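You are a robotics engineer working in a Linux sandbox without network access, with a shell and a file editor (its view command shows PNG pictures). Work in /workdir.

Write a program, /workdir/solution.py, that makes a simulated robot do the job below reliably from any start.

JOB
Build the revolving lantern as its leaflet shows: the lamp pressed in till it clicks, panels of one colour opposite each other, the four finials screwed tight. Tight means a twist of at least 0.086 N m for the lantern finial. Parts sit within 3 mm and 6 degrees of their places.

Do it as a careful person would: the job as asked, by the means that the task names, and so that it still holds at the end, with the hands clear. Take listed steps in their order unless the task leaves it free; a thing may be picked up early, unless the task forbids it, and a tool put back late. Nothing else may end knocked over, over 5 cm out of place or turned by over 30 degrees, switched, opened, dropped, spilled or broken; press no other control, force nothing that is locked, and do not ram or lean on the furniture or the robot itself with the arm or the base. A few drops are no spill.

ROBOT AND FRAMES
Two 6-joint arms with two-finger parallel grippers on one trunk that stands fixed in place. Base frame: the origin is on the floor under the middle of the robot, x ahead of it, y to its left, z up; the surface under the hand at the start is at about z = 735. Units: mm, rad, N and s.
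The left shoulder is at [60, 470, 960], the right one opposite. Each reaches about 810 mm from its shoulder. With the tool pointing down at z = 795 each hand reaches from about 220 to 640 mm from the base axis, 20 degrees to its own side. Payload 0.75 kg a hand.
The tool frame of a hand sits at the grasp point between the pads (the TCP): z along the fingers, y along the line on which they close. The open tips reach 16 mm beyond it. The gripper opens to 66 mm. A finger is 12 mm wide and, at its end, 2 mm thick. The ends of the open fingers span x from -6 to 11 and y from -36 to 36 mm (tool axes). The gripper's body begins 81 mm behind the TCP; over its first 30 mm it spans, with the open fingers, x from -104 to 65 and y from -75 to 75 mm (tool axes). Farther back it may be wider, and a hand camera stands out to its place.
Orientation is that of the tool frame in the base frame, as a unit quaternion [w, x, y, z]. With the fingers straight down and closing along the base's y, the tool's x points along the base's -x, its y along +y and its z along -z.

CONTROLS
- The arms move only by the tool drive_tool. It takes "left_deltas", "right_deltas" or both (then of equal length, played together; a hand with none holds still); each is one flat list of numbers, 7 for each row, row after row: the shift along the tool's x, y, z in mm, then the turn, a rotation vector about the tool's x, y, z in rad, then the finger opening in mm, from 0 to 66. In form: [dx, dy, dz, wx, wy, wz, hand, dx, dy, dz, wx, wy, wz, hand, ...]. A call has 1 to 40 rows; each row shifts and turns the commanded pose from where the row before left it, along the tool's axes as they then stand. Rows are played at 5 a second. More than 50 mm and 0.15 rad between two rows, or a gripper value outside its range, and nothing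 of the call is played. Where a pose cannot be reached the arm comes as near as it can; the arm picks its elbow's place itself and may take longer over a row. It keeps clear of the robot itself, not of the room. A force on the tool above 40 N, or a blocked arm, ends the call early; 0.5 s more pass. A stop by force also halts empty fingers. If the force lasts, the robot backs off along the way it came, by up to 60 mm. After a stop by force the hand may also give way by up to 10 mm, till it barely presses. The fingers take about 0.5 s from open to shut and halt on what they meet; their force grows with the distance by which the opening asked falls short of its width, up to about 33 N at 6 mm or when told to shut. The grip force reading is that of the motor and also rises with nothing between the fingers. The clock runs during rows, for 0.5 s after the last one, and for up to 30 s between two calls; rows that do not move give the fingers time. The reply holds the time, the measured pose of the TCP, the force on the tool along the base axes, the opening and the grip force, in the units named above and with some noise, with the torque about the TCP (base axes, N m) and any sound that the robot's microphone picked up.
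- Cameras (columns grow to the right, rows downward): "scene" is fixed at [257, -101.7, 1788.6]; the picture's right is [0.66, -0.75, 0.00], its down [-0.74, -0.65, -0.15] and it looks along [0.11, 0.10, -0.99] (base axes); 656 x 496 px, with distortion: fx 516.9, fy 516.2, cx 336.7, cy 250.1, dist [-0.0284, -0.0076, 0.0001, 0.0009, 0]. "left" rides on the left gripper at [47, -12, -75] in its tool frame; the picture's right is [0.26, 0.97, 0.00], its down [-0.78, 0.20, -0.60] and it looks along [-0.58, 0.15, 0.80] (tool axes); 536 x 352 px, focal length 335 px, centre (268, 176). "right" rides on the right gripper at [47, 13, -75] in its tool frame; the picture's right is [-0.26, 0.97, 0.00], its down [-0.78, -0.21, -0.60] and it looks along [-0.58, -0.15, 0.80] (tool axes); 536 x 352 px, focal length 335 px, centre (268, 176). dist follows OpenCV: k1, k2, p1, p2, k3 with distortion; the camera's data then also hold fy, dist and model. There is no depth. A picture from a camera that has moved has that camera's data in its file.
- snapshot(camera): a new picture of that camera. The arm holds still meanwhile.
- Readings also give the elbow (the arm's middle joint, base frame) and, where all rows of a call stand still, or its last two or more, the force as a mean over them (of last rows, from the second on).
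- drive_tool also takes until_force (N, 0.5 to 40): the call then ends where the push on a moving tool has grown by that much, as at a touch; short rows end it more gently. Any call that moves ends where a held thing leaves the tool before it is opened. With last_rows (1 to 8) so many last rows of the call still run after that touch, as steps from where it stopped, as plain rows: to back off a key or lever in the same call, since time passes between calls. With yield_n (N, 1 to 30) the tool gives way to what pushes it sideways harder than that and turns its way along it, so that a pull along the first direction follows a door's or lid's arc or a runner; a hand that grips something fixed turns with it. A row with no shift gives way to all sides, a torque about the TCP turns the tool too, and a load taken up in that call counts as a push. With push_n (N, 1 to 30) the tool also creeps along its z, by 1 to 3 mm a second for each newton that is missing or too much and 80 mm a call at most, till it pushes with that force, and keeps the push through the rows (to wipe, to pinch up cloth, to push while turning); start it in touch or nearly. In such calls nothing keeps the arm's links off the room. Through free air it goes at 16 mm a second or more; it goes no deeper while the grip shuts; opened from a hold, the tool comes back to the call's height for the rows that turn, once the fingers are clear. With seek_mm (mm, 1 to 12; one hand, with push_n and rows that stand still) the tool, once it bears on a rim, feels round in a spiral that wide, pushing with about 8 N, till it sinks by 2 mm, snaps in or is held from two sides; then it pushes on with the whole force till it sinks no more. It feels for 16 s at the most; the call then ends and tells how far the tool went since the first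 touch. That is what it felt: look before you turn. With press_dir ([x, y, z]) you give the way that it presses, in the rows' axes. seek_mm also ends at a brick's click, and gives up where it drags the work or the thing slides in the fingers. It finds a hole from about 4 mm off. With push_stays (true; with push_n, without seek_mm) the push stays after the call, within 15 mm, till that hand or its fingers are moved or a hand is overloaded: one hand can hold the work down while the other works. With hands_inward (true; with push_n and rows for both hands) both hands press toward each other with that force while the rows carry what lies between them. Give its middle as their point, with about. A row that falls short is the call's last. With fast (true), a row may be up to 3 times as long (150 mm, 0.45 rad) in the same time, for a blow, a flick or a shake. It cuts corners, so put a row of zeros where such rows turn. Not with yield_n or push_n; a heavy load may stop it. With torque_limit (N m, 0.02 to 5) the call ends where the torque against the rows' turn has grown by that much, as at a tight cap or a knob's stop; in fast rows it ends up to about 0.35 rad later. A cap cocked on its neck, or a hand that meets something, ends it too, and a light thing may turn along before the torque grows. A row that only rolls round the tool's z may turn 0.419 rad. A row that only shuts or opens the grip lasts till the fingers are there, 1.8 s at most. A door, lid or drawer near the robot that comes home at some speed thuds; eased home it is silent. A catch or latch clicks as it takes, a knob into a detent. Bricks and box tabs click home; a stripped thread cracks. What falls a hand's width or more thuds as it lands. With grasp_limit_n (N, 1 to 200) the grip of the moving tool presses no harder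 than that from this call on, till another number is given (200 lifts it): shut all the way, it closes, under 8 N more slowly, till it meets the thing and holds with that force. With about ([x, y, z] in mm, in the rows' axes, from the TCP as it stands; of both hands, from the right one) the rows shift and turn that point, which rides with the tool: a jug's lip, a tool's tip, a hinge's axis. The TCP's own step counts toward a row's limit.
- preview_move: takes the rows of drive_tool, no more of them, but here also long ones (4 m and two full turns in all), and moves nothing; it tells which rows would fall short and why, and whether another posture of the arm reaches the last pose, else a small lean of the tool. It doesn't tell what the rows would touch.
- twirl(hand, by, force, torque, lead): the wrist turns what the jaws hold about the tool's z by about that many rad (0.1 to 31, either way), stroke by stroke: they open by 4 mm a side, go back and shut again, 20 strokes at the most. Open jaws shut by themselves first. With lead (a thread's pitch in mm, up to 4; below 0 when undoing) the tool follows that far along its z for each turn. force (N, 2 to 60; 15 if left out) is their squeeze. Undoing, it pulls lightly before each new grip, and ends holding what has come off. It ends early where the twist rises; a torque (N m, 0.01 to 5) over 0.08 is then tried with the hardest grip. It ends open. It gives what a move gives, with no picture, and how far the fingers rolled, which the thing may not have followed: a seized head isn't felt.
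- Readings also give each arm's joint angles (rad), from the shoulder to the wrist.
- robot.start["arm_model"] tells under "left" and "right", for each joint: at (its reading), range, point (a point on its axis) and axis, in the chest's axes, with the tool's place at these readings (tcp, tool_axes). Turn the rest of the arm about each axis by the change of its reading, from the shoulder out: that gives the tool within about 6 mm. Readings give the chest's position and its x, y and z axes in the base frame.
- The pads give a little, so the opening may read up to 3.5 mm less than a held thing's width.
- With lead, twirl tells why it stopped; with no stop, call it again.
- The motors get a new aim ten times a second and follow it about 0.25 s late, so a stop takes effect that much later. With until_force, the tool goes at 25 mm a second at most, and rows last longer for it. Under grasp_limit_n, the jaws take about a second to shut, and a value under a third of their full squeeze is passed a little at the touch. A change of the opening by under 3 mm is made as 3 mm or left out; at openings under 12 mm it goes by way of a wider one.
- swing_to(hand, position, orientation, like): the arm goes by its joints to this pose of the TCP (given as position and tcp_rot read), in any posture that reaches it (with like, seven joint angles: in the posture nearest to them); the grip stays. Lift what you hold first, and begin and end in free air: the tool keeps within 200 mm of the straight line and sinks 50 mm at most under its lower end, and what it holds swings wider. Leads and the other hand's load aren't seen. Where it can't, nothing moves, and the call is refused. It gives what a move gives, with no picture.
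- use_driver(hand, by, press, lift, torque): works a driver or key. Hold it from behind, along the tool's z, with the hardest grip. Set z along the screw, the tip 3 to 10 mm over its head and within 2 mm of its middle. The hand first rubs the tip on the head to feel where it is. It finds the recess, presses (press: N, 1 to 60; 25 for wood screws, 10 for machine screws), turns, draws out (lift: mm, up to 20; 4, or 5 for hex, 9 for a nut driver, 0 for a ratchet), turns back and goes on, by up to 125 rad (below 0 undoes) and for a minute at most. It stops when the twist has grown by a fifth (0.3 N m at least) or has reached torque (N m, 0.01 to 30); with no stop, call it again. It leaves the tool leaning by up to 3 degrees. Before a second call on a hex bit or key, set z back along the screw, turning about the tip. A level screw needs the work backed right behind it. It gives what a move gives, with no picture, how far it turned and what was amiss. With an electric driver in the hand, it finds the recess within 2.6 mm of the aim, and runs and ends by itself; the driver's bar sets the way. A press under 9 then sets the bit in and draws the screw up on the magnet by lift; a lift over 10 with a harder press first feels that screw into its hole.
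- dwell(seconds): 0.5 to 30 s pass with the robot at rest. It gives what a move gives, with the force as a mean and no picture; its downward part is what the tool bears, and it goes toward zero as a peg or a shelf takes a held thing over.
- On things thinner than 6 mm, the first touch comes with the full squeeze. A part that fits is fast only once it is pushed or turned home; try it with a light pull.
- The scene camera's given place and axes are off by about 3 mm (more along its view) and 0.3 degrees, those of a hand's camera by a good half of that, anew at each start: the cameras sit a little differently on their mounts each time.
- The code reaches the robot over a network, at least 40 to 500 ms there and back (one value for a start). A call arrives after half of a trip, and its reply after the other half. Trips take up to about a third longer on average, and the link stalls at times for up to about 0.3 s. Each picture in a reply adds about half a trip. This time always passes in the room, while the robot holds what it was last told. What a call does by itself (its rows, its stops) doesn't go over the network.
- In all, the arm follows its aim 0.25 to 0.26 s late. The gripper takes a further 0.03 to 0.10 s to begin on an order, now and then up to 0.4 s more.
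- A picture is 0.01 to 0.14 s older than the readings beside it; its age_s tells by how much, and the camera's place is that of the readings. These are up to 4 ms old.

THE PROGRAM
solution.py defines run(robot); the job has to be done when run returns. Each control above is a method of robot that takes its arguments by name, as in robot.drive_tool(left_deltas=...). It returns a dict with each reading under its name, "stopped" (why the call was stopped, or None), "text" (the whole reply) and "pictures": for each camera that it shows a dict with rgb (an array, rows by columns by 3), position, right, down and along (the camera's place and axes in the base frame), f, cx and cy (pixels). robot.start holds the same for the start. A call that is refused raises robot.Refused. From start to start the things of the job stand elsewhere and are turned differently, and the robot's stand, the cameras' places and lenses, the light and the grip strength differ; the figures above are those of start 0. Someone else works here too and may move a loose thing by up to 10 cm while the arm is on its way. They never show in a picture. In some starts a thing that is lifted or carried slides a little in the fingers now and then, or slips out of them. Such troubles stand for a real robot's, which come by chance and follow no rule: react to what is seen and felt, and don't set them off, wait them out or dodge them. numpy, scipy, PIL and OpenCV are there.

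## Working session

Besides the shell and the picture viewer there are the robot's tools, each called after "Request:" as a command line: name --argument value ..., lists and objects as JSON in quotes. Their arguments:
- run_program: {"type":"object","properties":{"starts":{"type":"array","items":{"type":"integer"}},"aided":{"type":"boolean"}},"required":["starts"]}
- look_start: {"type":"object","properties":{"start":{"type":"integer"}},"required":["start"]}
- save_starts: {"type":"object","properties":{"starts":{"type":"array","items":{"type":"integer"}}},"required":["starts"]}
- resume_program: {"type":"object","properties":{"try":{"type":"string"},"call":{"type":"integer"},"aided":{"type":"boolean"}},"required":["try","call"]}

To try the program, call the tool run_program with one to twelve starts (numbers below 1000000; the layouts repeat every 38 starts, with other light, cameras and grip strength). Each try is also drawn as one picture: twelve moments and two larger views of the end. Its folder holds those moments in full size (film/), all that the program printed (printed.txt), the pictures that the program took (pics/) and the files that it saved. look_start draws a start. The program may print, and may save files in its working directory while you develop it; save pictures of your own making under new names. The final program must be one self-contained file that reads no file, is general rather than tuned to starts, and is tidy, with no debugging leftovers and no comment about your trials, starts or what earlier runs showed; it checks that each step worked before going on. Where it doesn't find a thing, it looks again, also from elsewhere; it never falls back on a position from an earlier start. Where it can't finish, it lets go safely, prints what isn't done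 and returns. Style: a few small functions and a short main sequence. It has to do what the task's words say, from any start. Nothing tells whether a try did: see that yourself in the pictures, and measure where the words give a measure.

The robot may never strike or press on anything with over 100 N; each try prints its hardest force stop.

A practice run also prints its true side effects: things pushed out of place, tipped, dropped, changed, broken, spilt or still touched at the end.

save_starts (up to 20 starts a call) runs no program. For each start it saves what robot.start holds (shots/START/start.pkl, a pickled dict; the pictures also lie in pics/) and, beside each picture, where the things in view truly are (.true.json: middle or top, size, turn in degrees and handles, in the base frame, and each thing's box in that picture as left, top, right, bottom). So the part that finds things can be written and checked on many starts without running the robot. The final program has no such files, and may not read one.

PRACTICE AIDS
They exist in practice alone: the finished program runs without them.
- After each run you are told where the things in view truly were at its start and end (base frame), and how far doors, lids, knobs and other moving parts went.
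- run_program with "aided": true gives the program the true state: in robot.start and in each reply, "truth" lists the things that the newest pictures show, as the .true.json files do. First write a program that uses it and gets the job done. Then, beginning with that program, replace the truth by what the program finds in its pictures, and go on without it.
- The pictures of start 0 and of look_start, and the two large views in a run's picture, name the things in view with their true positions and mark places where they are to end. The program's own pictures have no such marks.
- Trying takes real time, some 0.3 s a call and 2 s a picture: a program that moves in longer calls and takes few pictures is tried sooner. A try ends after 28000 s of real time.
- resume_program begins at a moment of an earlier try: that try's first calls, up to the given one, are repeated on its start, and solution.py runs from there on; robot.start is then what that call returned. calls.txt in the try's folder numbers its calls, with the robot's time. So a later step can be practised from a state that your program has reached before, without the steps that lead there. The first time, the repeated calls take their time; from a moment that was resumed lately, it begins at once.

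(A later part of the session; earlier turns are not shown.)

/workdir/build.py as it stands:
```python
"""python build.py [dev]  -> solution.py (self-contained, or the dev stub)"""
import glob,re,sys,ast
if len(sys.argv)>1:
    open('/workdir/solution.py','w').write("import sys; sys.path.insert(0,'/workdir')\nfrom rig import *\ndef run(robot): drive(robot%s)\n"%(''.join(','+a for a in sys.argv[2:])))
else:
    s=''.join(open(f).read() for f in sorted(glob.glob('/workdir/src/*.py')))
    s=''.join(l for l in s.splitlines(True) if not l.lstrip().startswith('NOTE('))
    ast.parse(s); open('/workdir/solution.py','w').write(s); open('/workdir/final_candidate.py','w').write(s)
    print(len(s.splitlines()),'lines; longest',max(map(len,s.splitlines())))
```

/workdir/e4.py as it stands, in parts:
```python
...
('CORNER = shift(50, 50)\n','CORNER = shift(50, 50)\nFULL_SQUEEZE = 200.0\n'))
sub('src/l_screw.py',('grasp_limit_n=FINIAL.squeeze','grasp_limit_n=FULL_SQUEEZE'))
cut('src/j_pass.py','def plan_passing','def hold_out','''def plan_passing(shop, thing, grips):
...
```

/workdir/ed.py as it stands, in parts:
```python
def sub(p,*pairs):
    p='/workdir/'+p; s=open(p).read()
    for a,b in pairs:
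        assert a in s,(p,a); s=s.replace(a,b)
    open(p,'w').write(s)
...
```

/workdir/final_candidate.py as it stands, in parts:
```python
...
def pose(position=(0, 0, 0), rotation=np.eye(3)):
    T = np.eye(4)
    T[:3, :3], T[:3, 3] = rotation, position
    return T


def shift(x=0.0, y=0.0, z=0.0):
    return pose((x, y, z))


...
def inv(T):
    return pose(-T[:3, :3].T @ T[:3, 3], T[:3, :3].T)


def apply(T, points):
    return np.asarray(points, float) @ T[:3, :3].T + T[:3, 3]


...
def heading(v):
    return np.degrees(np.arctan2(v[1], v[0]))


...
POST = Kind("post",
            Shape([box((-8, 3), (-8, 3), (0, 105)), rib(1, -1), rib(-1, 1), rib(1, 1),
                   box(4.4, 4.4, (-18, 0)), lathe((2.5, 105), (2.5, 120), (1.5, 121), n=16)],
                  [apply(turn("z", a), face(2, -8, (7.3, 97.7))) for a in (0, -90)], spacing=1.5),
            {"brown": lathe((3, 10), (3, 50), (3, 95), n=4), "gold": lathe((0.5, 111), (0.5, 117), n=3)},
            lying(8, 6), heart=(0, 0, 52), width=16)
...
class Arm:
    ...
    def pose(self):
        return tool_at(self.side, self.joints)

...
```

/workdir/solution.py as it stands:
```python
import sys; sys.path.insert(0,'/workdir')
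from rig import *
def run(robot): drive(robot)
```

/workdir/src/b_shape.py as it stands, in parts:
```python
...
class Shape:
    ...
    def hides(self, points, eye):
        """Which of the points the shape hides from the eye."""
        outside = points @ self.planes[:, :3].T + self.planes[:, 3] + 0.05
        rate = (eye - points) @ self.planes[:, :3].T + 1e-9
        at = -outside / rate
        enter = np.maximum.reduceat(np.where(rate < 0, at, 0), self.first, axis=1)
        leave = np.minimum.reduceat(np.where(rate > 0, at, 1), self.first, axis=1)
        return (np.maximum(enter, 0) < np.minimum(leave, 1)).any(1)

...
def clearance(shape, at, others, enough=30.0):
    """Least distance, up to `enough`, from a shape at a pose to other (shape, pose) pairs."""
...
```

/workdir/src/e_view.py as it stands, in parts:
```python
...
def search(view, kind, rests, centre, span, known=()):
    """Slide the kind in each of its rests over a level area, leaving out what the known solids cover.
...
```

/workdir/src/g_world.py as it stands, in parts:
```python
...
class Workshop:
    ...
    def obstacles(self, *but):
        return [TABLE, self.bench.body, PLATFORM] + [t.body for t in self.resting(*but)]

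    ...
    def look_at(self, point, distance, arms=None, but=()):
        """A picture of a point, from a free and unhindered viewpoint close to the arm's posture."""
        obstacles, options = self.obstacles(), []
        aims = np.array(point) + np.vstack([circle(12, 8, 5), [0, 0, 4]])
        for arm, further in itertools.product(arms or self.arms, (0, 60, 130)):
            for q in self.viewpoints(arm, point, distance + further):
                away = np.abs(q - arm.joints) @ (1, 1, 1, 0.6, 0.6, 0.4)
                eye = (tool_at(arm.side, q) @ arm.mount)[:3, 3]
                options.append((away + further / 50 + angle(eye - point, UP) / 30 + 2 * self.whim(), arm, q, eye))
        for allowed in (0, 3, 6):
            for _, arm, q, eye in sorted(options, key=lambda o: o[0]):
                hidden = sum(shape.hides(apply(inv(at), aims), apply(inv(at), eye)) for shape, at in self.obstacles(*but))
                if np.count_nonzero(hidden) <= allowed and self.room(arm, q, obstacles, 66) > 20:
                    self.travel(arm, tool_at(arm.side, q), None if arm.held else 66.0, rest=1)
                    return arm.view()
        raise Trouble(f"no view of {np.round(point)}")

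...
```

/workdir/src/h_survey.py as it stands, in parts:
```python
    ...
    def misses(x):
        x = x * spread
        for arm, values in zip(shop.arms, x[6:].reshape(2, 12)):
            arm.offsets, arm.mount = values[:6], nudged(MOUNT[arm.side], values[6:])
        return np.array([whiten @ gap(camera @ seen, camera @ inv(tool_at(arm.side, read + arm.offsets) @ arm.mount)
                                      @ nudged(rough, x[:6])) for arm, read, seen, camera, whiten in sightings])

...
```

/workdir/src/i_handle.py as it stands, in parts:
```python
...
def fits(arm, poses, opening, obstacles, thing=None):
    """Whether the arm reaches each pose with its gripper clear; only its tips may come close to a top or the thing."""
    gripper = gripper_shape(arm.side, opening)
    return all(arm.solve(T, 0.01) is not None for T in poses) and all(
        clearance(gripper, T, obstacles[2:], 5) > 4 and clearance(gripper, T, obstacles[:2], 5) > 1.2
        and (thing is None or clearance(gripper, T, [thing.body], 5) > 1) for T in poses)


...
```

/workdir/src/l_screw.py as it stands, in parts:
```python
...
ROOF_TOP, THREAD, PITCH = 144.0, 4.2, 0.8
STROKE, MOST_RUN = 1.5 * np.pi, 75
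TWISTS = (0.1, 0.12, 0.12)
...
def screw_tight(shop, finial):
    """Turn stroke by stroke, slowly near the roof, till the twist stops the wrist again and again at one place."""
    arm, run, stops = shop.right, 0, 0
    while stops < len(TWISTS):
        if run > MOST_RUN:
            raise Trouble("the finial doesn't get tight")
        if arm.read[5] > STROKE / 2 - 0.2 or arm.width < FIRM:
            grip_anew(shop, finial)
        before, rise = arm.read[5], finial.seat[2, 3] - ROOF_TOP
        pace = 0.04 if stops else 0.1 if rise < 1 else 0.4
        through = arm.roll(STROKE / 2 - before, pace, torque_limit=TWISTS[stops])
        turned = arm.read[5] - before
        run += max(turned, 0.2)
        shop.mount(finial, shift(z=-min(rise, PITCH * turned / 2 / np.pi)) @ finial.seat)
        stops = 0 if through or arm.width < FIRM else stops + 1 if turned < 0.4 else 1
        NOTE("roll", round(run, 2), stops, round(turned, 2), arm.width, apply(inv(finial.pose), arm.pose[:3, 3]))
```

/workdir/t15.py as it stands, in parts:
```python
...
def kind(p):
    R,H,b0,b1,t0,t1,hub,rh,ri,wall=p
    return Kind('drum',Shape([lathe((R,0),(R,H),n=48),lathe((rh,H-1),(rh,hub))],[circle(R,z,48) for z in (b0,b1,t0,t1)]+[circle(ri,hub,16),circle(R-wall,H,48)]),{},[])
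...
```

```bash
cd /workdir && tail -3 runs/032_start24/printed.txt runs/032_start26/printed.txt | cut -c1-300; python - <<'E'
import glob,re
for f in sorted(glob.glob('runs/03[12]_*/log.txt')):
    L=open(f).read().splitlines()
    for i,l in enumerate(L):
        if 'TROUBLE the finial slipped' in l:
            j=max(k for k in range(i) if '> pick' in L[k])
            n=int(L[j][1:].split()[0]); m=int(l[1:].split()[0])
            R=open(f.replace('log','replies')).read(); side='left' if 'G(left' in L[j] else 'right'
            ws=[]
            for k in range(n+3,m+1):
                b=re.search(r'(?ms)^#%d (.*?)(?=^#\d+ |\Z)'%k,R)[1]
                w=re.search(side+r'_grip_width: (.*)',b); z=re.search(side+r'_position: \[.*, (.*)\]',b); hd=re.search(r'heard: (.*)',b)
                if w: ws.append('%s@%.0f%s'%(w[1],float(z[1]),' '+hd[1][:20] if hd else ''))
            print(f[5:16],L[j].split('pick')[1][:75],' '.join(ws[-5:]))
E
```

```text
031_start15   finial[ 339. -227.  752.] G(right [ 338.5 -227.   762. ] tilt0 w18) 30.9@761 30.9@762 17.8@763 17.8@831 0.0@825
031_start15   finial[541.  48. 752.] G(right [537.1  39.5 761.8] tilt45 w18) 30.9@784 30.9@765 17.8@765 0.0@809
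031_start17   finial[ 647. -134.  753.] G(right [ 636.6 -131.8  761.4] tilt52 w18) 36.7@777 36.7@778 36.7@778 13.9@781 0.0@789
031_start17   finial[ 647. -130.  754.] G(right [ 637.1 -127.9  762.1] tilt52 w18) 33.1@777 33.1@777 33.1@777 15.0@778 0.0@789
031_start19   finial[ 486. -199.  753.] G(right [ 486.2 -199.4  762. ] tilt0 w18) 31.1@763 31.1@762 16.8@762 16.8@832 0.0@798
031_start9/   finial[ 566. -207.  753.] G(right [ 565.8 -206.7  762. ] tilt0 w18) 30.8@790 30.8@761 30.8@761 17.9@762 0.0@831
032_start24   finial[ 463. -243.  753.] G(right [ 463.1 -243.5  762. ] tilt0 w18) 30.1@788 30.1@761 17.1@761 17.1@829 0.0@798
032_start26   finial[337. 196. 753.] G(left [341.7 199.8 764.6] tilt30 w18) 30.7@766 30.4@765 17.6@764 17.6@824 0.0@813
032_start50   finial[ 507. -260.  752.] G(right [ 507.3 -259.7  762. ] tilt0 w18) 30.8@760 17.6@760 17.6@830 17.6@869 0.0@798
032_start51   finial[368. -15. 753.] G(right [368.3 -14.7 762. ] tilt0 w18) 30.5@790 30.4@761 17.1@761 0.0@826
032_start57   finial[ 402. -261.  744.] G(right [ 400.3 -263.3  758. ] tilt12 w18) 30.2@785 30.2@757 16.9@758 0.0@825
032_start57   finial[ 412. -268.  744.] G(right [ 412. -268.  753.] tilt0 w18) 31.0@781 31.0@752 17.6@751 17.6@819 0.0@869 thud
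032_start57   finial[ 409. -341.  746.] G(right [ 411.4 -340.3  754.1] tilt15 w18) 31.0@758 31.0@758 31.0@758 17.6@758 0.0@817
032_start57   finial[ 407. -338.  745.] G(right [ 407.5 -338.3  753. ] tilt0 w18) 31.0@759 31.0@759 31.0@759 17.6@759 0.0@819tail: option used in invalid context -- 3
```

```bash
cd /workdir && python build.py && awk 'length>120 {print FILENAME":"FNR": "$0}' src/*.py | grep -v "NOTE("; python lint.py | grep -v "unused local"
```

```text
1924 lines; longest 146
src/c_kin.py:84:     return pose((47.2, -12.4 * sign, -75.8), Rotation.from_matrix(np.c_[right, np.cross(along, right), along]).as_matrix())
src/g_world.py:151:                 hidden = sum(shape.hides(apply(inv(at), aims), apply(inv(at), eye)) for shape, at in self.obstacles(*but))
src/h_survey.py:47:     """Set the joints' offsets and the cameras' mounts that explain the sightings. Gives the base's pose and the misses."""
src/i_handle.py:19:         return [(apply(T, (s, 50, 22)), heading(T[:3, 0]), kind.width, abs(s) / 30) for T in walls for s in (0, -18, 18)]
src/i_handle.py:105:                 and clearance(kind.shape, shift(z=12) @ T, obstacles[1:2]) > 11 and fits(arm, way, grasp.opening, obstacles):
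src/i_handle.py:129:     coarse = ((0, 15, -15, 30, -30, 45, -45, 53, -52, 60), (0, 10, -10, 20, -20, 32, -32, 45, -45, 60, -60, 75, -75, 90),
src/j_pass.py:12:     for (x, z), yaw, tilt in itertools.product(places, range(0, 360, 90 if kind is POST else 180), (0, 12, -12, 24, -24)):
src/m_main.py:113:          ("tell the panels apart", sight_racks), ("press in the lamp", fit_lamp), ("hang the drum", fit_drum), *[("set in a post", fit_post)] * 4,
shadows leave in hides
shadows run in screw_tight
unused globals {'run'}
unused methods []
long lines [257, 937, 1062, 1159, 1245, 1269, 1415, 1869]
```

```bash
cd /workdir && python - <<'E'
from ed import *
sub('src/c_kin.py',('''    return pose((47.2, -12.4 * sign, -75.8), Rotation.from_matrix(np.c_[right, np.cross(along, right), along]).as_matrix())
''','''    axes = Rotation.from_matrix(np.c_[right, np.cross(along, right), along]).as_matrix()
    return pose((47.2, -12.4 * sign, -75.8), axes)
'''))
sub('src/b_shape.py',('''        leave = np.minimum.reduceat''','''        exit_ = np.minimum.reduceat'''),('np.minimum(leave, 1)','np.minimum(exit_, 1)'))
sub('src/g_world.py',('''                hidden = sum(shape.hides(apply(inv(at), aims), apply(inv(at), eye)) for shape, at in self.obstacles(*but))
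''','''                hidden = sum(shape.hides(apply(inv(at), aims), apply(inv(at), eye)) for shape, at in screens)
'''),('''        obstacles, options = self.obstacles(), []
        aims''','''        obstacles, screens, options = self.obstacles(), self.obstacles(*but), []
        aims'''))
sub('src/h_survey.py',('''"""Set the joints' offsets and the cameras' mounts that explain the sightings. Gives the base's pose and the misses."""''',
'''"""Set the joint offsets and camera mounts that explain the sightings. Gives the base's pose and the misses."""'''))
sub('src/i_handle.py',('''        return [(apply(T, (s, 50, 22)), heading(T[:3, 0]), kind.width, abs(s) / 30) for T in walls for s in (0, -18, 18)]
''','''        return [(apply(T, (s, 50, 22)), heading(T[:3, 0]), kind.width, abs(s) / 30)
                for T in walls for s in (0, -18, 18)]
'''),('''                and clearance(kind.shape, shift(z=12) @ T, obstacles[1:2]) > 11 and fits(arm, way, grasp.opening, obstacles):
''','''                and clearance(kind.shape, shift(z=12) @ T, obstacles[1:2]) > 11 \\
                and fits(arm, way, grasp.opening, obstacles):
'''),('''    coarse = ((0, 15, -15, 30, -30, 45, -45, 53, -52, 60), (0, 10, -10, 20, -20, 32, -32, 45, -45, 60, -60, 75, -75, 90),
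              (0, 12, -12, 24, -24))
''','''    coarse = ((0, 15, -15, 30, -30, 45, -45, 53, -52, 60),
              (0, 10, -10, 20, -20, 32, -32, 45, -45, 60, -60, 75, -75, 90), (0, 12, -12, 24, -24))
'''))
sub('src/j_pass.py',('''    for (x, z), yaw, tilt in itertools.product(places, range(0, 360, 90 if kind is POST else 180), (0, 12, -12, 24, -24)):
''','''    yaws = range(0, 360, 90 if kind is POST else 180)
    for (x, z), yaw, tilt in itertools.product(places, yaws, (0, 12, -12, 24, -24)):
'''))
sub('src/m_main.py',('''("hang the drum", fit_drum), *[("set in a post", fit_post)] * 4,
         *[("slide in a panel", fit_panel)] * 4, ("lay on the roof", fit_roof),
''','''("hang the drum", fit_drum),
         *[("set in a post", fit_post)] * 4, *[("slide in a panel", fit_panel)] * 4, ("lay on the roof", fit_roof),
'''))
sub('src/l_screw.py',('arm, run, stops = shop.right','arm, total, stops = shop.right'),('if run > MOST_RUN','if total > MOST_TURN'),('run += max','total += max'),('round(run, 2)','round(total, 2)'),('STROKE, MOST_RUN','STROKE, MOST_TURN'))
E
python build.py; python lint.py | grep -v "unused local"; export OMP_NUM_THREADS=1 OPENBLAS_NUM_THREADS=1; V=1 python t13.py 5 6 | cut -c1-200; python t18.py 5 6; python build.py dev; mkdir -p old/src033 && cp src/*.py old/src033/
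```

```text
1928 lines; longest 120
unused globals {'run'}
unused methods []
long lines []
5 po d17 s6 x0 z109 t0|po d11 s-4 x0 z98 t12|po d1 s-2 x0 z98 t0|po d8 s-9 x0 z104 t12|pa d1 s24 x-12 z100 t24|pa d14 s-13 x-12 z100 t0|pa d9 s23 x-12 z100 t24|pa d19 s17 x-12 z105 t12
6 po d11 s-3 x0 z104 t0|po d8 s-2 x0 z98 t0|po d21 s2 x0 z109 t0|po d14 s-3 x0 z104 t0|pa d14 s-18 x-12 z100 t0|pa d1 s17 x-12 z100 t24|pa d0 s23 x-12 z100 t24|pa d18 s14 x-12 z100 t12
5 l R45|d R0|f R45|B15|f R15 R45 11s|f R12 R45|f|r
6 f R0 R45|B0|l R53 R45|r|f R0 R45|f R45|f R45 R15 R12 R45 12s|d L0
```

Request:
run_program --starts '[89,95,59,70,23,25,27,28,29,30,31,33]'

```text
start 89: the program ran to its end; ended at 2062 s after 1031 calls; force stops 0; side effects: none; picture: runs/033_start89/film.png
truly, at the start (base frame, mm): lantern base middle [571.0, 26.0, 759.0], turned -176.0 degrees; lantern drum middle [475.0, -238.0, 775.0], turned -175.0 degrees; lantern post middle [444.0, 277.0, 815.0], turned -94.0 degrees; lantern post middle [440.0, 227.0, 815.0], turned -94.0 degrees; lantern post middle [437.0, 178.0, 815.0], turned -94.0 degrees; lantern post middle [433.0, 128.0, 815.0], turned -94.0 degrees; red lantern panel middle [543.0, 210.0, 795.0], turned -94.0 degrees; yellow lantern panel middle [638.0, 203.0, 795.0], turned -94.0 degrees; red lantern panel middle [591.0, 207.0, 795.0], turned -94.0 degrees; yellow lantern panel middle [686.0, 200.0, 795.0], turned -94.0 degrees; lantern roof middle [628.0, -199.0, 760.0], turned -58.0 degrees; spindle lamp middle [378.0, 65.0, 758.0], turned 134.0 degrees; lantern finial middle [499.0, -71.0, 753.0], turned 96.0 degrees; lantern finial middle [468.0, 149.0, 753.0], turned -80.0 degrees; lantern finial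 middle [366.0, -14.0, 753.0], turned 40.0 degrees; lantern finial middle [425.0, -123.0, 753.0], turned 64.0 degrees
truly, at the end (base frame, mm): lantern base middle [412.0, -169.0, 759.0], turned 175.0 degrees; lantern drum middle [412.0, -170.0, 816.0], turned -130.0 degrees; lantern post middle [467.0, -124.0, 827.0], turned 173.0 degrees; lantern post middle [367.0, -115.0, 826.0], turned -98.0 degrees; lantern post middle [457.0, -224.0, 827.0], turned 82.0 degrees; red lantern panel middle [407.0, -219.0, 826.0], turned 175.0 degrees; red lantern panel middle [417.0, -119.0, 826.0], turned 175.0 degrees; yellow lantern panel middle [463.0, -174.0, 826.0], turned 84.0 degrees; lantern roof middle [413.0, -168.0, 896.0], turned -5.0 degrees; lantern finial middle [367.0, -115.0, 900.0], turned 93.0 degrees; lantern finial middle [457.0, -224.0, 900.0], turned -72.0 degrees; lantern finial middle [358.0, -215.0, 900.0], turned -116.0 degrees; lantern finial middle [467.0, -124.0, 901.0], turned -21.0 degrees
trouble: no way to take the finial
trouble: no way to take the finial

start 95: the program ran to its end; ended at 1849 s after 1014 calls; force stops 0; side effects: none; picture: runs/033_start95/film.png
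truly, at the start (base frame, mm): lantern base middle [523.0, 55.0, 759.0], turned 84.0 degrees; lantern drum middle [345.0, -233.0, 775.0], turned 58.0 degrees; lantern post middle [391.0, 280.0, 815.0], turned -94.0 degrees; lantern post middle [388.0, 230.0, 815.0], turned -94.0 degrees; lantern post middle [385.0, 180.0, 815.0], turned -94.0 degrees; lantern post middle [382.0, 130.0, 815.0], turned -94.0 degrees; red lantern panel middle [491.0, 213.0, 795.0], turned -94.0 degrees; yellow lantern panel middle [587.0, 207.0, 795.0], turned -94.0 degrees; red lantern panel middle [539.0, 210.0, 795.0], turned -94.0 degrees; yellow lantern panel middle [634.0, 204.0, 795.0], turned -94.0 degrees; lantern roof middle [602.0, -139.0, 760.0], turned 96.0 degrees; spindle lamp middle [353.0, 318.0, 758.0], turned 106.0 degrees; lantern finial middle [403.0, -260.0, 744.0], turned -120.0 degrees; lantern finial middle [486.0, -193.0, 753.0], turned 149.0 degrees; lantern finial middle [422.0, 9.0, 753.0], turned 161.0 degrees; lantern finial middle [348.0, -68.0, 753.0], turned -177.0 degrees
truly, at the end (base frame, mm): lantern base middle [367.0, -154.0, 759.0], turned 86.0 degrees; lantern drum middle [366.0, -153.0, 816.0], turned 92.0 degrees; lantern post middle [420.0, -108.0, 826.0], turned 174.0 degrees; lantern post middle [320.0, -100.0, 826.0], turned -96.0 degrees; lantern post middle [313.0, -200.0, 826.0], turned -7.0 degrees; lantern post middle [413.0, -206.0, 827.0], turned 83.0 degrees; red lantern panel middle [363.0, -203.0, 826.0], turned 177.0 degrees; red lantern panel middle [370.0, -104.0, 826.0], turned 176.0 degrees; yellow lantern panel middle [416.0, -157.0, 826.0], turned -94.0 degrees; lantern roof middle [367.0, -154.0, 896.0], turned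 176.0 degrees; lantern finial middle [420.0, -108.0, 900.0], turned -21.0 degrees; lantern finial middle [320.0, -100.0, 900.0], turned 26.0 degrees; lantern finial middle [413.0, -206.0, 900.0], turned 10.0 degrees; lantern finial middle [313.0, -200.0, 900.0], turned 24.0 degrees
trouble: the finial slipped from the right hand

start 59: the program ran to its end; ended at 1932 s after 997 calls; force stops 0; side effects: none; picture: runs/033_start59/film.png
truly, at the start (base frame, mm): lantern base middle [539.0, -83.0, 759.0], turned -86.0 degrees; lantern drum middle [648.0, 4.0, 775.0], turned 66.0 degrees; lantern post middle [358.0, 150.0, 815.0], turned -86.0 degrees; lantern post middle [361.0, 100.0, 815.0], turned -86.0 degrees; lantern post middle [365.0, 50.0, 815.0], turned -86.0 degrees; lantern post middle [368.0, 0.0, 815.0], turned -86.0 degrees; red lantern panel middle [465.0, 97.0, 795.0], turned -86.0 degrees; yellow lantern panel middle [561.0, 104.0, 795.0], turned -86.0 degrees; red lantern panel middle [513.0, 101.0, 795.0], turned -86.0 degrees; yellow lantern panel middle [609.0, 107.0, 795.0], turned -86.0 degrees; lantern roof middle [606.0, -352.0, 760.0], turned -9.0 degrees; spindle lamp middle [339.0, -174.0, 758.0], turned 100.0 degrees; lantern finial middle [303.0, -51.0, 753.0], turned 104.0 degrees; lantern finial middle [367.0, -343.0, 753.0], turned -97.0 degrees; lantern finial middle [582.0, 31.0, 753.0], turned -99.0 degrees; lantern finial middle [438.0, -79.0, 753.0], turned 92.0 degrees
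truly, at the end (base frame, mm): lantern base middle [389.0, -222.0, 759.0], turned -88.0 degrees; lantern drum middle [389.0, -221.0, 816.0], turned 125.0 degrees; lantern post middle [437.0, -169.0, 826.0], turned -178.0 degrees; lantern post middle [336.0, -174.0, 826.0], turned -90.0 degrees; lantern post middle [341.0, -273.0, 826.0], turned 0.0 degrees; lantern post middle [441.0, -270.0, 826.0], turned 89.0 degrees; red lantern panel middle [390.0, -272.0, 826.0], turned -177.0 degrees; yellow lantern panel middle [339.0, -224.0, 826.0], turned -87.0 degrees; red lantern panel middle [386.0, -172.0, 826.0], turned -177.0 degrees; yellow lantern panel middle [438.0, -220.0, 826.0], turned -87.0 degrees; lantern roof middle [389.0, -221.0, 896.0], turned 2.0 degrees; lantern finial middle [341.0, -273.0, 900.0], turned -28.0 degrees; lantern finial middle [437.0, -169.0, 900.0], turned -128.0 degrees; lantern finial middle [441.0, -270.0, 900.0], turned -23.0 degrees; lantern finial middle [336.0, -174.0, 900.0], turned -75.0 degrees
trouble: no way to take the finial
trouble: no way to take the finial

start 70: the program ran to its end; ended at 1773 s after 1010 calls; force stops 0; side effects: none; picture: runs/033_start70/film.png
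truly, at the start (base frame, mm): lantern base middle [618.0, -65.0, 759.0], turned -178.0 degrees; lantern drum middle [385.0, -63.0, 775.0], turned -55.0 degrees; lantern post middle [410.0, 235.0, 815.0], turned -90.0 degrees; lantern post middle [410.0, 185.0, 815.0], turned -90.0 degrees; lantern post middle [410.0, 135.0, 815.0], turned -90.0 degrees; lantern post middle [410.0, 85.0, 815.0], turned -90.0 degrees; red lantern panel middle [513.0, 175.0, 795.0], turned -90.0 degrees; yellow lantern panel middle [609.0, 175.0, 795.0], turned -90.0 degrees; red lantern panel middle [561.0, 175.0, 795.0], turned -90.0 degrees; yellow lantern panel middle [657.0, 175.0, 795.0], turned -90.0 degrees; lantern roof middle [554.0, -292.0, 759.0], turned 6.0 degrees; spindle lamp middle [384.0, -281.0, 758.0], turned -80.0 degrees; lantern finial middle [339.0, 108.0, 753.0], turned 43.0 degrees; lantern finial middle [460.0, 6.0, 753.0], turned 57.0 degrees; lantern finial middle [663.0, -259.0, 753.0], turned -15.0 degrees; lantern finial middle [433.0, -304.0, 744.0], turned 125.0 degrees
truly, at the end (base frame, mm): lantern base middle [417.0, -201.0, 759.0], turned 179.0 degrees; lantern drum middle [417.0, -201.0, 816.0], turned -73.0 degrees; lantern post middle [468.0, -152.0, 826.0], turned 176.0 degrees; lantern post middle [466.0, -252.0, 826.0], turned 91.0 degrees; red lantern panel middle [416.0, -251.0, 826.0], turned 179.0 degrees; yellow lantern panel middle [466.0, -202.0, 826.0], turned 89.0 degrees; lantern roof middle [417.0, -202.0, 896.0], turned 89.0 degrees; lantern finial middle [466.0, -252.0, 900.0], turned 70.0 degrees; lantern finial middle [366.0, -250.0, 901.0], turned -72.0 degrees; lantern finial middle [369.0, -149.0, 901.0], turned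 -19.0 degrees; lantern finial middle [468.0, -152.0, 900.0], turned -27.0 degrees
trouble: the lamp isn't where it was

start 23: the program ran to its end; ended at 1771 s after 1086 calls; force stops 0; side effects: none; picture: runs/033_start23/film.png
truly, at the start (base frame, mm): lantern base middle [539.0, -85.0, 759.0], turned -88.0 degrees; lantern drum middle [341.0, -388.0, 772.0], turned 103.0 degrees; lantern post middle [364.0, 153.0, 815.0], turned -88.0 degrees; lantern post middle [366.0, 103.0, 815.0], turned -88.0 degrees; lantern post middle [368.0, 53.0, 815.0], turned -88.0 degrees; lantern post middle [370.0, 3.0, 815.0], turned -88.0 degrees; red lantern panel middle [470.0, 97.0, 795.0], turned -88.0 degrees; yellow lantern panel middle [566.0, 101.0, 795.0], turned -88.0 degrees; red lantern panel middle [518.0, 99.0, 795.0], turned -88.0 degrees; yellow lantern panel middle [613.0, 103.0, 795.0], turned -88.0 degrees; lantern roof middle [518.0, -327.0, 760.0], turned -73.0 degrees; spindle lamp middle [405.0, -70.0, 758.0], turned 3.0 degrees; lantern finial middle [517.0, -178.0, 753.0], turned 101.0 degrees; lantern finial middle [409.0, -338.0, 753.0], turned 159.0 degrees; lantern finial middle [443.0, -173.0, 753.0], turned 112.0 degrees; lantern finial middle [451.0, -114.0, 753.0], turned 33.0 degrees
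truly, at the end (base frame, mm): lantern base middle [385.0, -217.0, 759.0], turned -88.0 degrees; lantern drum middle [386.0, -217.0, 816.0], turned 134.0 degrees; lantern post middle [434.0, -165.0, 826.0], turned 178.0 degrees; lantern post middle [334.0, -168.0, 827.0], turned -92.0 degrees; lantern post middle [437.0, -265.0, 826.0], turned 89.0 degrees; red lantern panel middle [387.0, -267.0, 826.0], turned -178.0 degrees; yellow lantern panel middle [435.0, -215.0, 826.0], turned 92.0 degrees; lantern roof middle [386.0, -216.0, 896.0], turned 2.0 degrees; lantern finial middle [437.0, -265.0, 900.0], turned 70.0 degrees; lantern finial middle [434.0, -165.0, 900.0], turned 68.0 degrees; lantern finial middle [336.0, -268.0, 900.0], turned -63.0 degrees; lantern finial middle [334.0, -168.0, 900.0], turned -23.0 degrees

start 25: the program ran to its end; ended at 1574 s after 942 calls; force stops 0; side effects: none; picture: runs/033_start25/film.png
truly, at the start (base frame, mm): lantern base middle [612.0, -116.0, 759.0], turned -174.0 degrees; lantern drum middle [339.0, -35.0, 775.0], turned -85.0 degrees; lantern post middle [360.0, 185.0, 815.0], turned -90.0 degrees; lantern post middle [360.0, 135.0, 815.0], turned -90.0 degrees; lantern post middle [360.0, 85.0, 815.0], turned -90.0 degrees; lantern post middle [360.0, 35.0, 815.0], turned -90.0 degrees; red lantern panel middle [463.0, 125.0, 795.0], turned -90.0 degrees; yellow lantern panel middle [559.0, 125.0, 795.0], turned -90.0 degrees; red lantern panel middle [511.0, 125.0, 795.0], turned -90.0 degrees; yellow lantern panel middle [607.0, 125.0, 795.0], turned -90.0 degrees; lantern roof middle [584.0, -310.0, 760.0], turned 52.0 degrees; spindle lamp middle [487.0, -169.0, 758.0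], turned 8.0 degrees; lantern finial middle [296.0, -219.0, 753.0], turned 27.0 degrees; lantern finial middle [297.0, -351.0, 744.0], turned 104.0 degrees; lantern finial middle [450.0, -297.0, 753.0], turned -9.0 degrees; lantern finial middle [305.0, -93.0, 753.0], turned -120.0 degrees
truly, at the end (base frame, mm): lantern base middle [366.0, -213.0, 759.0], turned 179.0 degrees; lantern drum middle [365.0, -213.0, 816.0], turned -101.0 degrees; lantern post middle [416.0, -164.0, 826.0], turned 176.0 degrees; lantern post middle [416.0, -264.0, 826.0], turned 86.0 degrees; red lantern panel middle [365.0, -263.0, 826.0], turned 180.0 degrees; yellow lantern panel middle [416.0, -213.0, 826.0], turned -90.0 degrees; lantern roof middle [366.0, -214.0, 896.0], turned 89.0 degrees; lantern finial middle [315.0, -262.0, 900.0], turned -17.0 degrees; lantern finial middle [416.0, -164.0, 900.0], turned -78.0 degrees; lantern finial middle [317.0, -162.0, 900.0], turned -68.0 degrees; lantern finial middle [416.0, -264.0, 900.0], turned 34.0 degrees
trouble: the lamp sits askew in the hand

start 27: the program ran to its end; ended at 1863 s after 1006 calls; force stops 0; side effects: none; picture: runs/033_start27/film.png
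truly, at the start (base frame, mm): lantern base middle [527.0, 3.0, 759.0], turned 48.0 degrees; lantern drum middle [433.0, 142.0, 775.0], turned 90.0 degrees; lantern post middle [387.0, 233.0, 815.0], turned -94.0 degrees; lantern post middle [383.0, 183.0, 815.0], turned -94.0 degrees; lantern post middle [380.0, 133.0, 815.0], turned -94.0 degrees; lantern post middle [377.0, 83.0, 815.0], turned -94.0 degrees; red lantern panel middle [486.0, 166.0, 795.0], turned -94.0 degrees; yellow lantern panel middle [582.0, 159.0, 795.0], turned -94.0 degrees; red lantern panel middle [534.0, 163.0, 795.0], turned -94.0 degrees; yellow lantern panel middle [629.0, 156.0, 795.0], turned -94.0 degrees; lantern roof middle [576.0, -278.0, 760.0], turned 137.0 degrees; spindle lamp middle [415.0, -291.0, 758.0], turned -148.0 degrees; lantern finial middle [328.0, -266.0, 753.0], turned 152.0 degrees; lantern finial middle [294.0, -169.0, 753.0], turned 132.0 degrees; lantern finial middle [447.0, -227.0, 753.0], turned 98.0 degrees; lantern finial middle [616.0, -132.0, 753.0], turned 61.0 degrees
truly, at the end (base frame, mm): lantern base middle [354.0, -189.0, 759.0], turned 89.0 degrees; lantern drum middle [354.0, -189.0, 816.0], turned 116.0 degrees; lantern post middle [404.0, -140.0, 826.0], turned 176.0 degrees; lantern post middle [303.0, -239.0, 826.0], turned -4.0 degrees; lantern post middle [404.0, -240.0, 826.0], turned 86.0 degrees; red lantern panel middle [353.0, -239.0, 826.0], turned 179.0 degrees; yellow lantern panel middle [304.0, -189.0, 826.0], turned -90.0 degrees; red lantern panel middle [354.0, -140.0, 826.0], turned 180.0 degrees; yellow lantern panel middle [404.0, -190.0, 826.0], turned -90.0 degrees; lantern roof middle [354.0, -189.0, 896.0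], turned 180.0 degrees; lantern finial middle [404.0, -140.0, 900.0], turned 155.0 degrees; lantern finial middle [303.0, -239.0, 900.0], turned 88.0 degrees; lantern finial middle [305.0, -139.0, 900.0], turned -23.0 degrees; lantern finial middle [404.0, -240.0, 900.0], turned -78.0 degrees
trouble: the fingers missed the drum
trouble: the finial doesn't show between the fingers

start 28: the program ran to its end; ended at 1850 s after 945 calls; force stops 0; side effects: none; picture: runs/033_start28/film.png
truly, at the start (base frame, mm): lantern base middle [489.0, -42.0, 759.0], turned -93.0 degrees; lantern drum middle [372.0, -111.0, 775.0], turned 105.0 degrees; lantern post middle [338.0, 212.0, 815.0], turned -93.0 degrees; lantern post middle [336.0, 162.0, 815.0], turned -93.0 degrees; lantern post middle [333.0, 112.0, 815.0], turned -93.0 degrees; lantern post middle [330.0, 62.0, 815.0], turned -93.0 degrees; red lantern panel middle [438.0, 146.0, 795.0], turned -93.0 degrees; yellow lantern panel middle [534.0, 140.0, 795.0], turned -93.0 degrees; red lantern panel middle [486.0, 143.0, 795.0], turned -93.0 degrees; yellow lantern panel middle [582.0, 137.0, 795.0], turned -93.0 degrees; lantern roof middle [524.0, -325.0, 760.0], turned 46.0 degrees; spindle lamp middle [615.0, -54.0, 758.0], turned 158.0 degrees; lantern finial middle [402.0, -302.0, 753.0], turned -5.0 degrees; lantern finial middle [486.0, -135.0, 753.0], turned 89.0 degrees; lantern finial middle [590.0, -146.0, 753.0], turned 49.0 degrees; lantern finial middle [402.0, -190.0, 753.0], turned 142.0 degrees
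truly, at the end (base frame, mm): lantern base middle [321.0, -209.0, 759.0], turned -95.0 degrees; lantern drum middle [320.0, -208.0, 816.0], turned 170.0 degrees; lantern post middle [375.0, -164.0, 826.0], turned 172.0 degrees; lantern post middle [276.0, -154.0, 826.0], turned -99.0 degrees; lantern post middle [267.0, -254.0, 826.0], turned -6.0 degrees; lantern post middle [366.0, -263.0, 827.0], turned 82.0 degrees; red lantern panel middle [316.0, -258.0, 826.0], turned 175.0 degrees; yellow lantern panel middle [271.0, -204.0, 826.0], turned -95.0 degrees; yellow lantern panel middle [371.0, -213.0, 826.0], turned -95.0 degrees; lantern roof middle [320.0, -209.0, 896.0], turned 85.0 degrees; lantern finial middle [375.0, -164.0, 900.0], turned -25.0 degrees; lantern finial middle [276.0, -154.0, 900.0], turned 24.0 degrees; lantern finial middle [366.0, -263.0, 900.0], turned 141.0 degrees; lantern finial middle [267.0, -254.0, 900.0], turned -20.0 degrees

start 29: the program ran to its end; ended at 1623 s after 986 calls; force stops 0; side effects: none; picture: runs/033_start29/film.png
truly, at the start (base frame, mm): lantern base middle [531.0, -105.0, 759.0], turned -57.0 degrees; lantern drum middle [335.0, -140.0, 775.0], turned -34.0 degrees; lantern post middle [381.0, 148.0, 815.0], turned -90.0 degrees; lantern post middle [380.0, 98.0, 815.0], turned -90.0 degrees; lantern post middle [380.0, 48.0, 815.0], turned -90.0 degrees; lantern post middle [380.0, -2.0, 815.0], turned -90.0 degrees; red lantern panel middle [484.0, 87.0, 795.0], turned -90.0 degrees; yellow lantern panel middle [580.0, 87.0, 795.0], turned -90.0 degrees; red lantern panel middle [532.0, 87.0, 795.0], turned -90.0 degrees; yellow lantern panel middle [628.0, 87.0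, 795.0], turned -90.0 degrees; lantern roof middle [614.0, -301.0, 760.0], turned 28.0 degrees; spindle lamp middle [437.0, 60.0, 758.0], turned 74.0 degrees; lantern finial middle [412.0, -204.0, 753.0], turned -165.0 degrees; lantern finial middle [390.0, -360.0, 753.0], turned 73.0 degrees; lantern finial middle [453.0, -240.0, 753.0], turned 174.0 degrees; lantern finial middle [326.0, -11.0, 753.0], turned 32.0 degrees
truly, at the end (base frame, mm): lantern base middle [383.0, -214.0, 759.0], turned -91.0 degrees; lantern drum middle [383.0, -214.0, 816.0], turned -8.0 degrees; lantern post middle [434.0, -165.0, 826.0], turned 177.0 degrees; lantern post middle [432.0, -265.0, 826.0], turned 89.0 degrees; red lantern panel middle [382.0, -264.0, 826.0], turned 180.0 degrees; yellow lantern panel middle [433.0, -215.0, 826.0], turned -90.0 degrees; lantern roof middle [384.0, -215.0, 896.0], turned 89.0 degrees; lantern finial middle [333.0, -264.0, 900.0], turned -20.0 degrees; lantern finial middle [434.0, -165.0, 900.0], turned 46.0 degrees; lantern finial middle [334.0, -163.0, 900.0], turned 88.0 degrees; lantern finial middle [432.0, -264.0, 900.0], turned -65.0 degrees

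start 30: the program ran to its end; ended at 1669 s after 998 calls; force stops 0; side effects: none; picture: runs/033_start30/film.png
truly, at the start (base frame, mm): lantern base middle [583.0, -46.0, 759.0], turned -87.0 degrees; lantern drum middle [397.0, -123.0, 775.0], turned -170.0 degrees; lantern post middle [405.0, 189.0, 815.0], turned -87.0 degrees; lantern post middle [408.0, 139.0, 815.0], turned -87.0 degrees; lantern post middle [411.0, 89.0, 815.0], turned -87.0 degrees; lantern post middle [413.0, 39.0, 815.0], turned -87.0 degrees; red lantern panel middle [511.0, 135.0, 795.0], turned -87.0 degrees; yellow lantern panel middle [607.0, 140.0, 795.0], turned -87.0 degrees; red lantern panel middle [559.0, 137.0, 795.0], turned -87.0 degrees; yellow lantern panel middle [655.0, 143.0, 795.0], turned -87.0 degrees; lantern roof middle [632.0, -332.0, 759.0], turned 21.0 degrees; spindle lamp middle [350.0, 12.0, 758.0], turned -139.0 degrees; lantern finial middle [464.0, -157.0, 753.0], turned 79.0 degrees; lantern finial middle [490.0, -101.0, 753.0], turned -101.0 degrees; lantern finial middle [430.0, -307.0, 753.0], turned 30.0 degrees; lantern finial middle [510.0, -305.0, 753.0], turned 55.0 degrees
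truly, at the end (base frame, mm): lantern base middle [432.0, -226.0, 759.0], turned -89.0 degrees; lantern drum middle [432.0, -226.0, 816.0], turned -131.0 degrees; lantern post middle [480.0, -174.0, 827.0], turned 179.0 degrees; lantern post middle [482.0, -275.0, 827.0], turned 88.0 degrees; red lantern panel middle [433.0, -276.0, 826.0], turned -179.0 degrees; red lantern panel middle [430.0, -176.0, 826.0], turned -178.0 degrees; yellow lantern panel middle [482.0, -225.0, 826.0], turned -88.0 degrees; lantern roof middle [432.0, -225.0, 896.0], turned 91.0 degrees; lantern finial middle [381.0, -177.0, 900.0], turned 74.0 degrees; lantern finial middle [482.0, -275.0, 901.0], turned -28.0 degrees; lantern finial middle [480.0, -174.0, 901.0], turned 52.0 degrees; lantern finial middle [383.0, -276.0, 901.0], turned 43.0 degrees

start 31: the program ran to its end; ended at 1889 s after 1079 calls; force stops 0; side effects: none; picture: runs/033_start31/film.png
truly, at the start (base frame, mm): lantern base middle [476.0, -49.0, 759.0], turned -90.0 degrees; lantern drum middle [353.0, -140.0, 775.0], turned 65.0 degrees; lantern post middle [310.0, 196.0, 815.0], turned -90.0 degrees; lantern post middle [310.0, 146.0, 815.0], turned -90.0 degrees; lantern post middle [310.0, 96.0, 815.0], turned -90.0 degrees; lantern post middle [310.0, 46.0, 815.0], turned -90.0 degrees; red lantern panel middle [413.0, 136.0, 795.0], turned -90.0 degrees; yellow lantern panel middle [509.0, 137.0, 795.0], turned -90.0 degrees; red lantern panel middle [461.0, 136.0, 795.0], turned -90.0 degrees; yellow lantern panel middle [557.0, 137.0, 795.0], turned -90.0 degrees; lantern roof middle [523.0, -283.0, 760.0], turned -121.0 degrees; spindle lamp middle [415.0,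 -328.0, 750.0], turned -22.0 degrees; lantern finial middle [410.0, -283.0, 753.0], turned 3.0 degrees; lantern finial middle [370.0, -44.0, 753.0], turned 133.0 degrees; lantern finial middle [527.0, -167.0, 753.0], turned 175.0 degrees; lantern finial middle [318.0, -216.0, 753.0], turned 59.0 degrees
truly, at the end (base frame, mm): lantern base middle [345.0, -209.0, 759.0], turned -93.0 degrees; lantern drum middle [345.0, -210.0, 816.0], turned 143.0 degrees; lantern post middle [297.0, -157.0, 827.0], turned -94.0 degrees; lantern post middle [293.0, -257.0, 827.0], turned -3.0 degrees; lantern post middle [393.0, -261.0, 827.0], turned 85.0 degrees; red lantern panel middle [343.0, -259.0, 826.0], turned 178.0 degrees; yellow lantern panel middle [295.0, -207.0, 826.0], turned -92.0 degrees; yellow lantern panel middle [395.0, -211.0, 826.0], turned -92.0 degrees; lantern roof middle [345.0, -210.0, 896.0], turned -92.0 degrees; lantern finial middle [293.0, -257.0, 901.0], turned -29.0 degrees; lantern finial middle [298.0, -157.0, 901.0], turned -109.0 degrees; lantern finial middle [393.0, -261.0, 900.0], turned -17.0 degrees; lantern finial middle [397.0, -162.0, 900.0], turned -74.0 degrees
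trouble: the finial slipped from the right hand

start 33: the program ran to its end; ended at 1858 s after 989 calls; force stops 0; side effects: none; picture: runs/033_start33/film.png
truly, at the start (base frame, mm): lantern base middle [606.0, -191.0, 759.0], turned 81.0 degrees; lantern drum middle [323.0, -160.0, 775.0], turned -148.0 degrees; lantern post middle [360.0, 152.0, 815.0], turned -89.0 degrees; lantern post middle [361.0, 102.0, 815.0], turned -89.0 degrees; lantern post middle [361.0, 52.0, 815.0], turned -89.0 degrees; lantern post middle [362.0, 2.0, 815.0], turned -89.0 degrees; red lantern panel middle [464.0, 93.0, 795.0], turned -89.0 degrees; yellow lantern panel middle [560.0, 95.0, 795.0], turned -89.0 degrees; red lantern panel middle [512.0, 94.0, 795.0], turned -89.0 degrees; yellow lantern panel middle [608.0, 95.0, 795.0], turned -89.0 degrees; lantern roof middle [463.0, -383.0, 759.0], turned -140.0 degrees; spindle lamp middle [299.0, -56.0, 758.0], turned 74.0 degrees; lantern finial middle [427.0, -141.0, 753.0], turned -6.0 degrees; lantern finial middle [364.0, -61.0, 753.0], turned 5.0 degrees; lantern finial middle [309.0, -308.0, 753.0], turned -21.0 degrees; lantern finial middle [301.0, -269.0, 753.0], turned 93.0 degrees
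truly, at the end (base frame, mm): lantern base middle [375.0, -209.0, 759.0], turned 90.0 degrees; lantern drum middle [375.0, -209.0, 816.0], turned -90.0 degrees; lantern post middle [424.0, -159.0, 826.0], turned 178.0 degrees; lantern post middle [325.0, -159.0, 827.0], turned -93.0 degrees; lantern post middle [325.0, -259.0, 826.0], turned -1.0 degrees; lantern post middle [425.0, -259.0, 826.0], turned 87.0 degrees; red lantern panel middle [375.0, -259.0, 826.0], turned -179.0 degrees; yellow lantern panel middle [325.0, -209.0, 826.0], turned -89.0 degrees; yellow lantern panel middle [424.0, -209.0, 826.0], turned -89.0 degrees; lantern roof middle [374.0, -210.0, 896.0], turned -180.0 degrees; lantern finial middle [325.0, -159.0, 900.0], turned 56.0 degrees; lantern finial middle [425.0, -258.0, 900.0], turned 57.0 degrees; lantern finial middle [424.0, -159.0, 900.0], turned -75.0 degrees; lantern finial middle [325.0, -259.0, 900.0], turned -8.0 degrees
trouble: the lamp isn't where it was
```

```bash
cd /workdir; for d in runs/033_*; do echo "${d#runs/} $(tail -1 $d/log.txt | cut -c1-30) | $(grep -h heard $d/log.txt | sed -E "s/^\[([0-9]+).*'heard': '([^']*)'.*/\1:\2/" | cut -c1-28 | tr '\n' ';') | $(grep -h 'NOTE roll' $d/log.txt | awk '$6==3 {printf "%s/%s ",$5,$8}') | $(grep -h 'top grip' $d/log.txt | sed -E 's/.*top grip \[ *(-?[0-9]+)\.? +-?0\.? +([0-9]+)\.? *\] ([0-9]+).*/\1,\2,\3/' | tr '\n' ' ')"; done
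```

```text
033_start23 [1086 1770s] DONE | 294:snap; | 38.22/17.0 37.89/17.8 38.04/17.5 38.07/18.0  | -0,98,0 -0,98,0 0,98,0 0,98,0 0,100,0 0,100,0 0,100,0 0,100,12 
033_start25 [942 1574s] DONE | 226:snap; | 38.36/17.0 37.93/16.8 37.99/17.8 37.89/17.8  | -0,98,0 -0,98,0 0,98,0 -0,98,0 0,100,0 0,100,0 0,100,0 0,100,0 
033_start27 [1006 1863s] DONE | 268:snap; | 38.24/17.4 38.34/17.7 0.6/17.4 38.38/17.7  | -0,98,0 -0,98,0 0,98,0 0,98,0 0,100,0 0,100,0 0,100,0 0,100,0 
033_start28 [945 1850s] DONE | 229:snap; | 38.12/17.8 38.01/17.8 37.96/17.8 38.13/17.8  | -0,98,0 -0,98,0 0,98,0 0,98,0 0,100,0 0,100,0 0,100,0 0,100,0 
033_start29 [986 1623s] DONE | 260:snap; | 38.44/17.6 38.25/17.9 38.41/17.7 38.2/17.8  | -0,98,0 -0,98,0 0,98,0 -0,98,0 0,100,0 0,100,0 0,100,0 0,100,12 
033_start30 [998 1669s] DONE | 251:snap; | 38.39/17.8 38.54/17.5 37.85/17.5 38.2/16.8  | -0,98,0 -0,98,0 0,98,0 0,98,0 0,100,0 0,100,0 0,100,0 0,100,0 
033_start31 [1079 1889s] DONE | 239:snap; | 39.41/17.7 38.03/17.5 38.06/17.7 37.86/17.7  | -0,98,0 -0,98,0 0,98,0 -0,98,0 0,100,0 0,100,0 0,100,0 0,100,0 
033_start33 [989 1858s] DONE | 278:snap; | 38.34/17.6 37.69/17.6 38.18/17.4 38.16/17.6  | -0,98,0 -0,98,0 0,98,0 -0,98,0 0,100,0 0,100,0 0,100,0 0,100,0 
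033_start59 [997 1932s] DONE | 204:snap; | 38.3/17.6 38.21/17.6 38.16/17.8 38.11/17.8  | -0,98,0 -0,98,0 0,98,0 0,98,0 0,100,0 0,100,0 0,100,0 0,100,0 
033_start70 [1010 1773s] DONE | 259:snap; | 38.13/17.6 38.16/17.7 37.9/17.2 38.01/17.4  | -0,98,0 -0,98,0 0,98,0 0,98,0 0,100,0 0,100,0 0,100,0 0,100,12 
033_start89 [1031 2062s] DONE | 230:snap; | 38.05/17.6 38.04/17.6 38.33/17.6 38.18/17.6  | 0,104,12 -0,98,0 0,98,0 -0,98,0 0,100,0 0,100,0 -12,100,0 -0,100,0 
033_start95 [1014 1849s] DONE | 281:snap; | 38.03/17.8 37.92/17.8 38.14/17.8 38.28/17.8  | -0,98,0 -0,98,0 0,98,0 -0,98,0 0,100,0 0,100,0 0,100,0 0,100,0 
```

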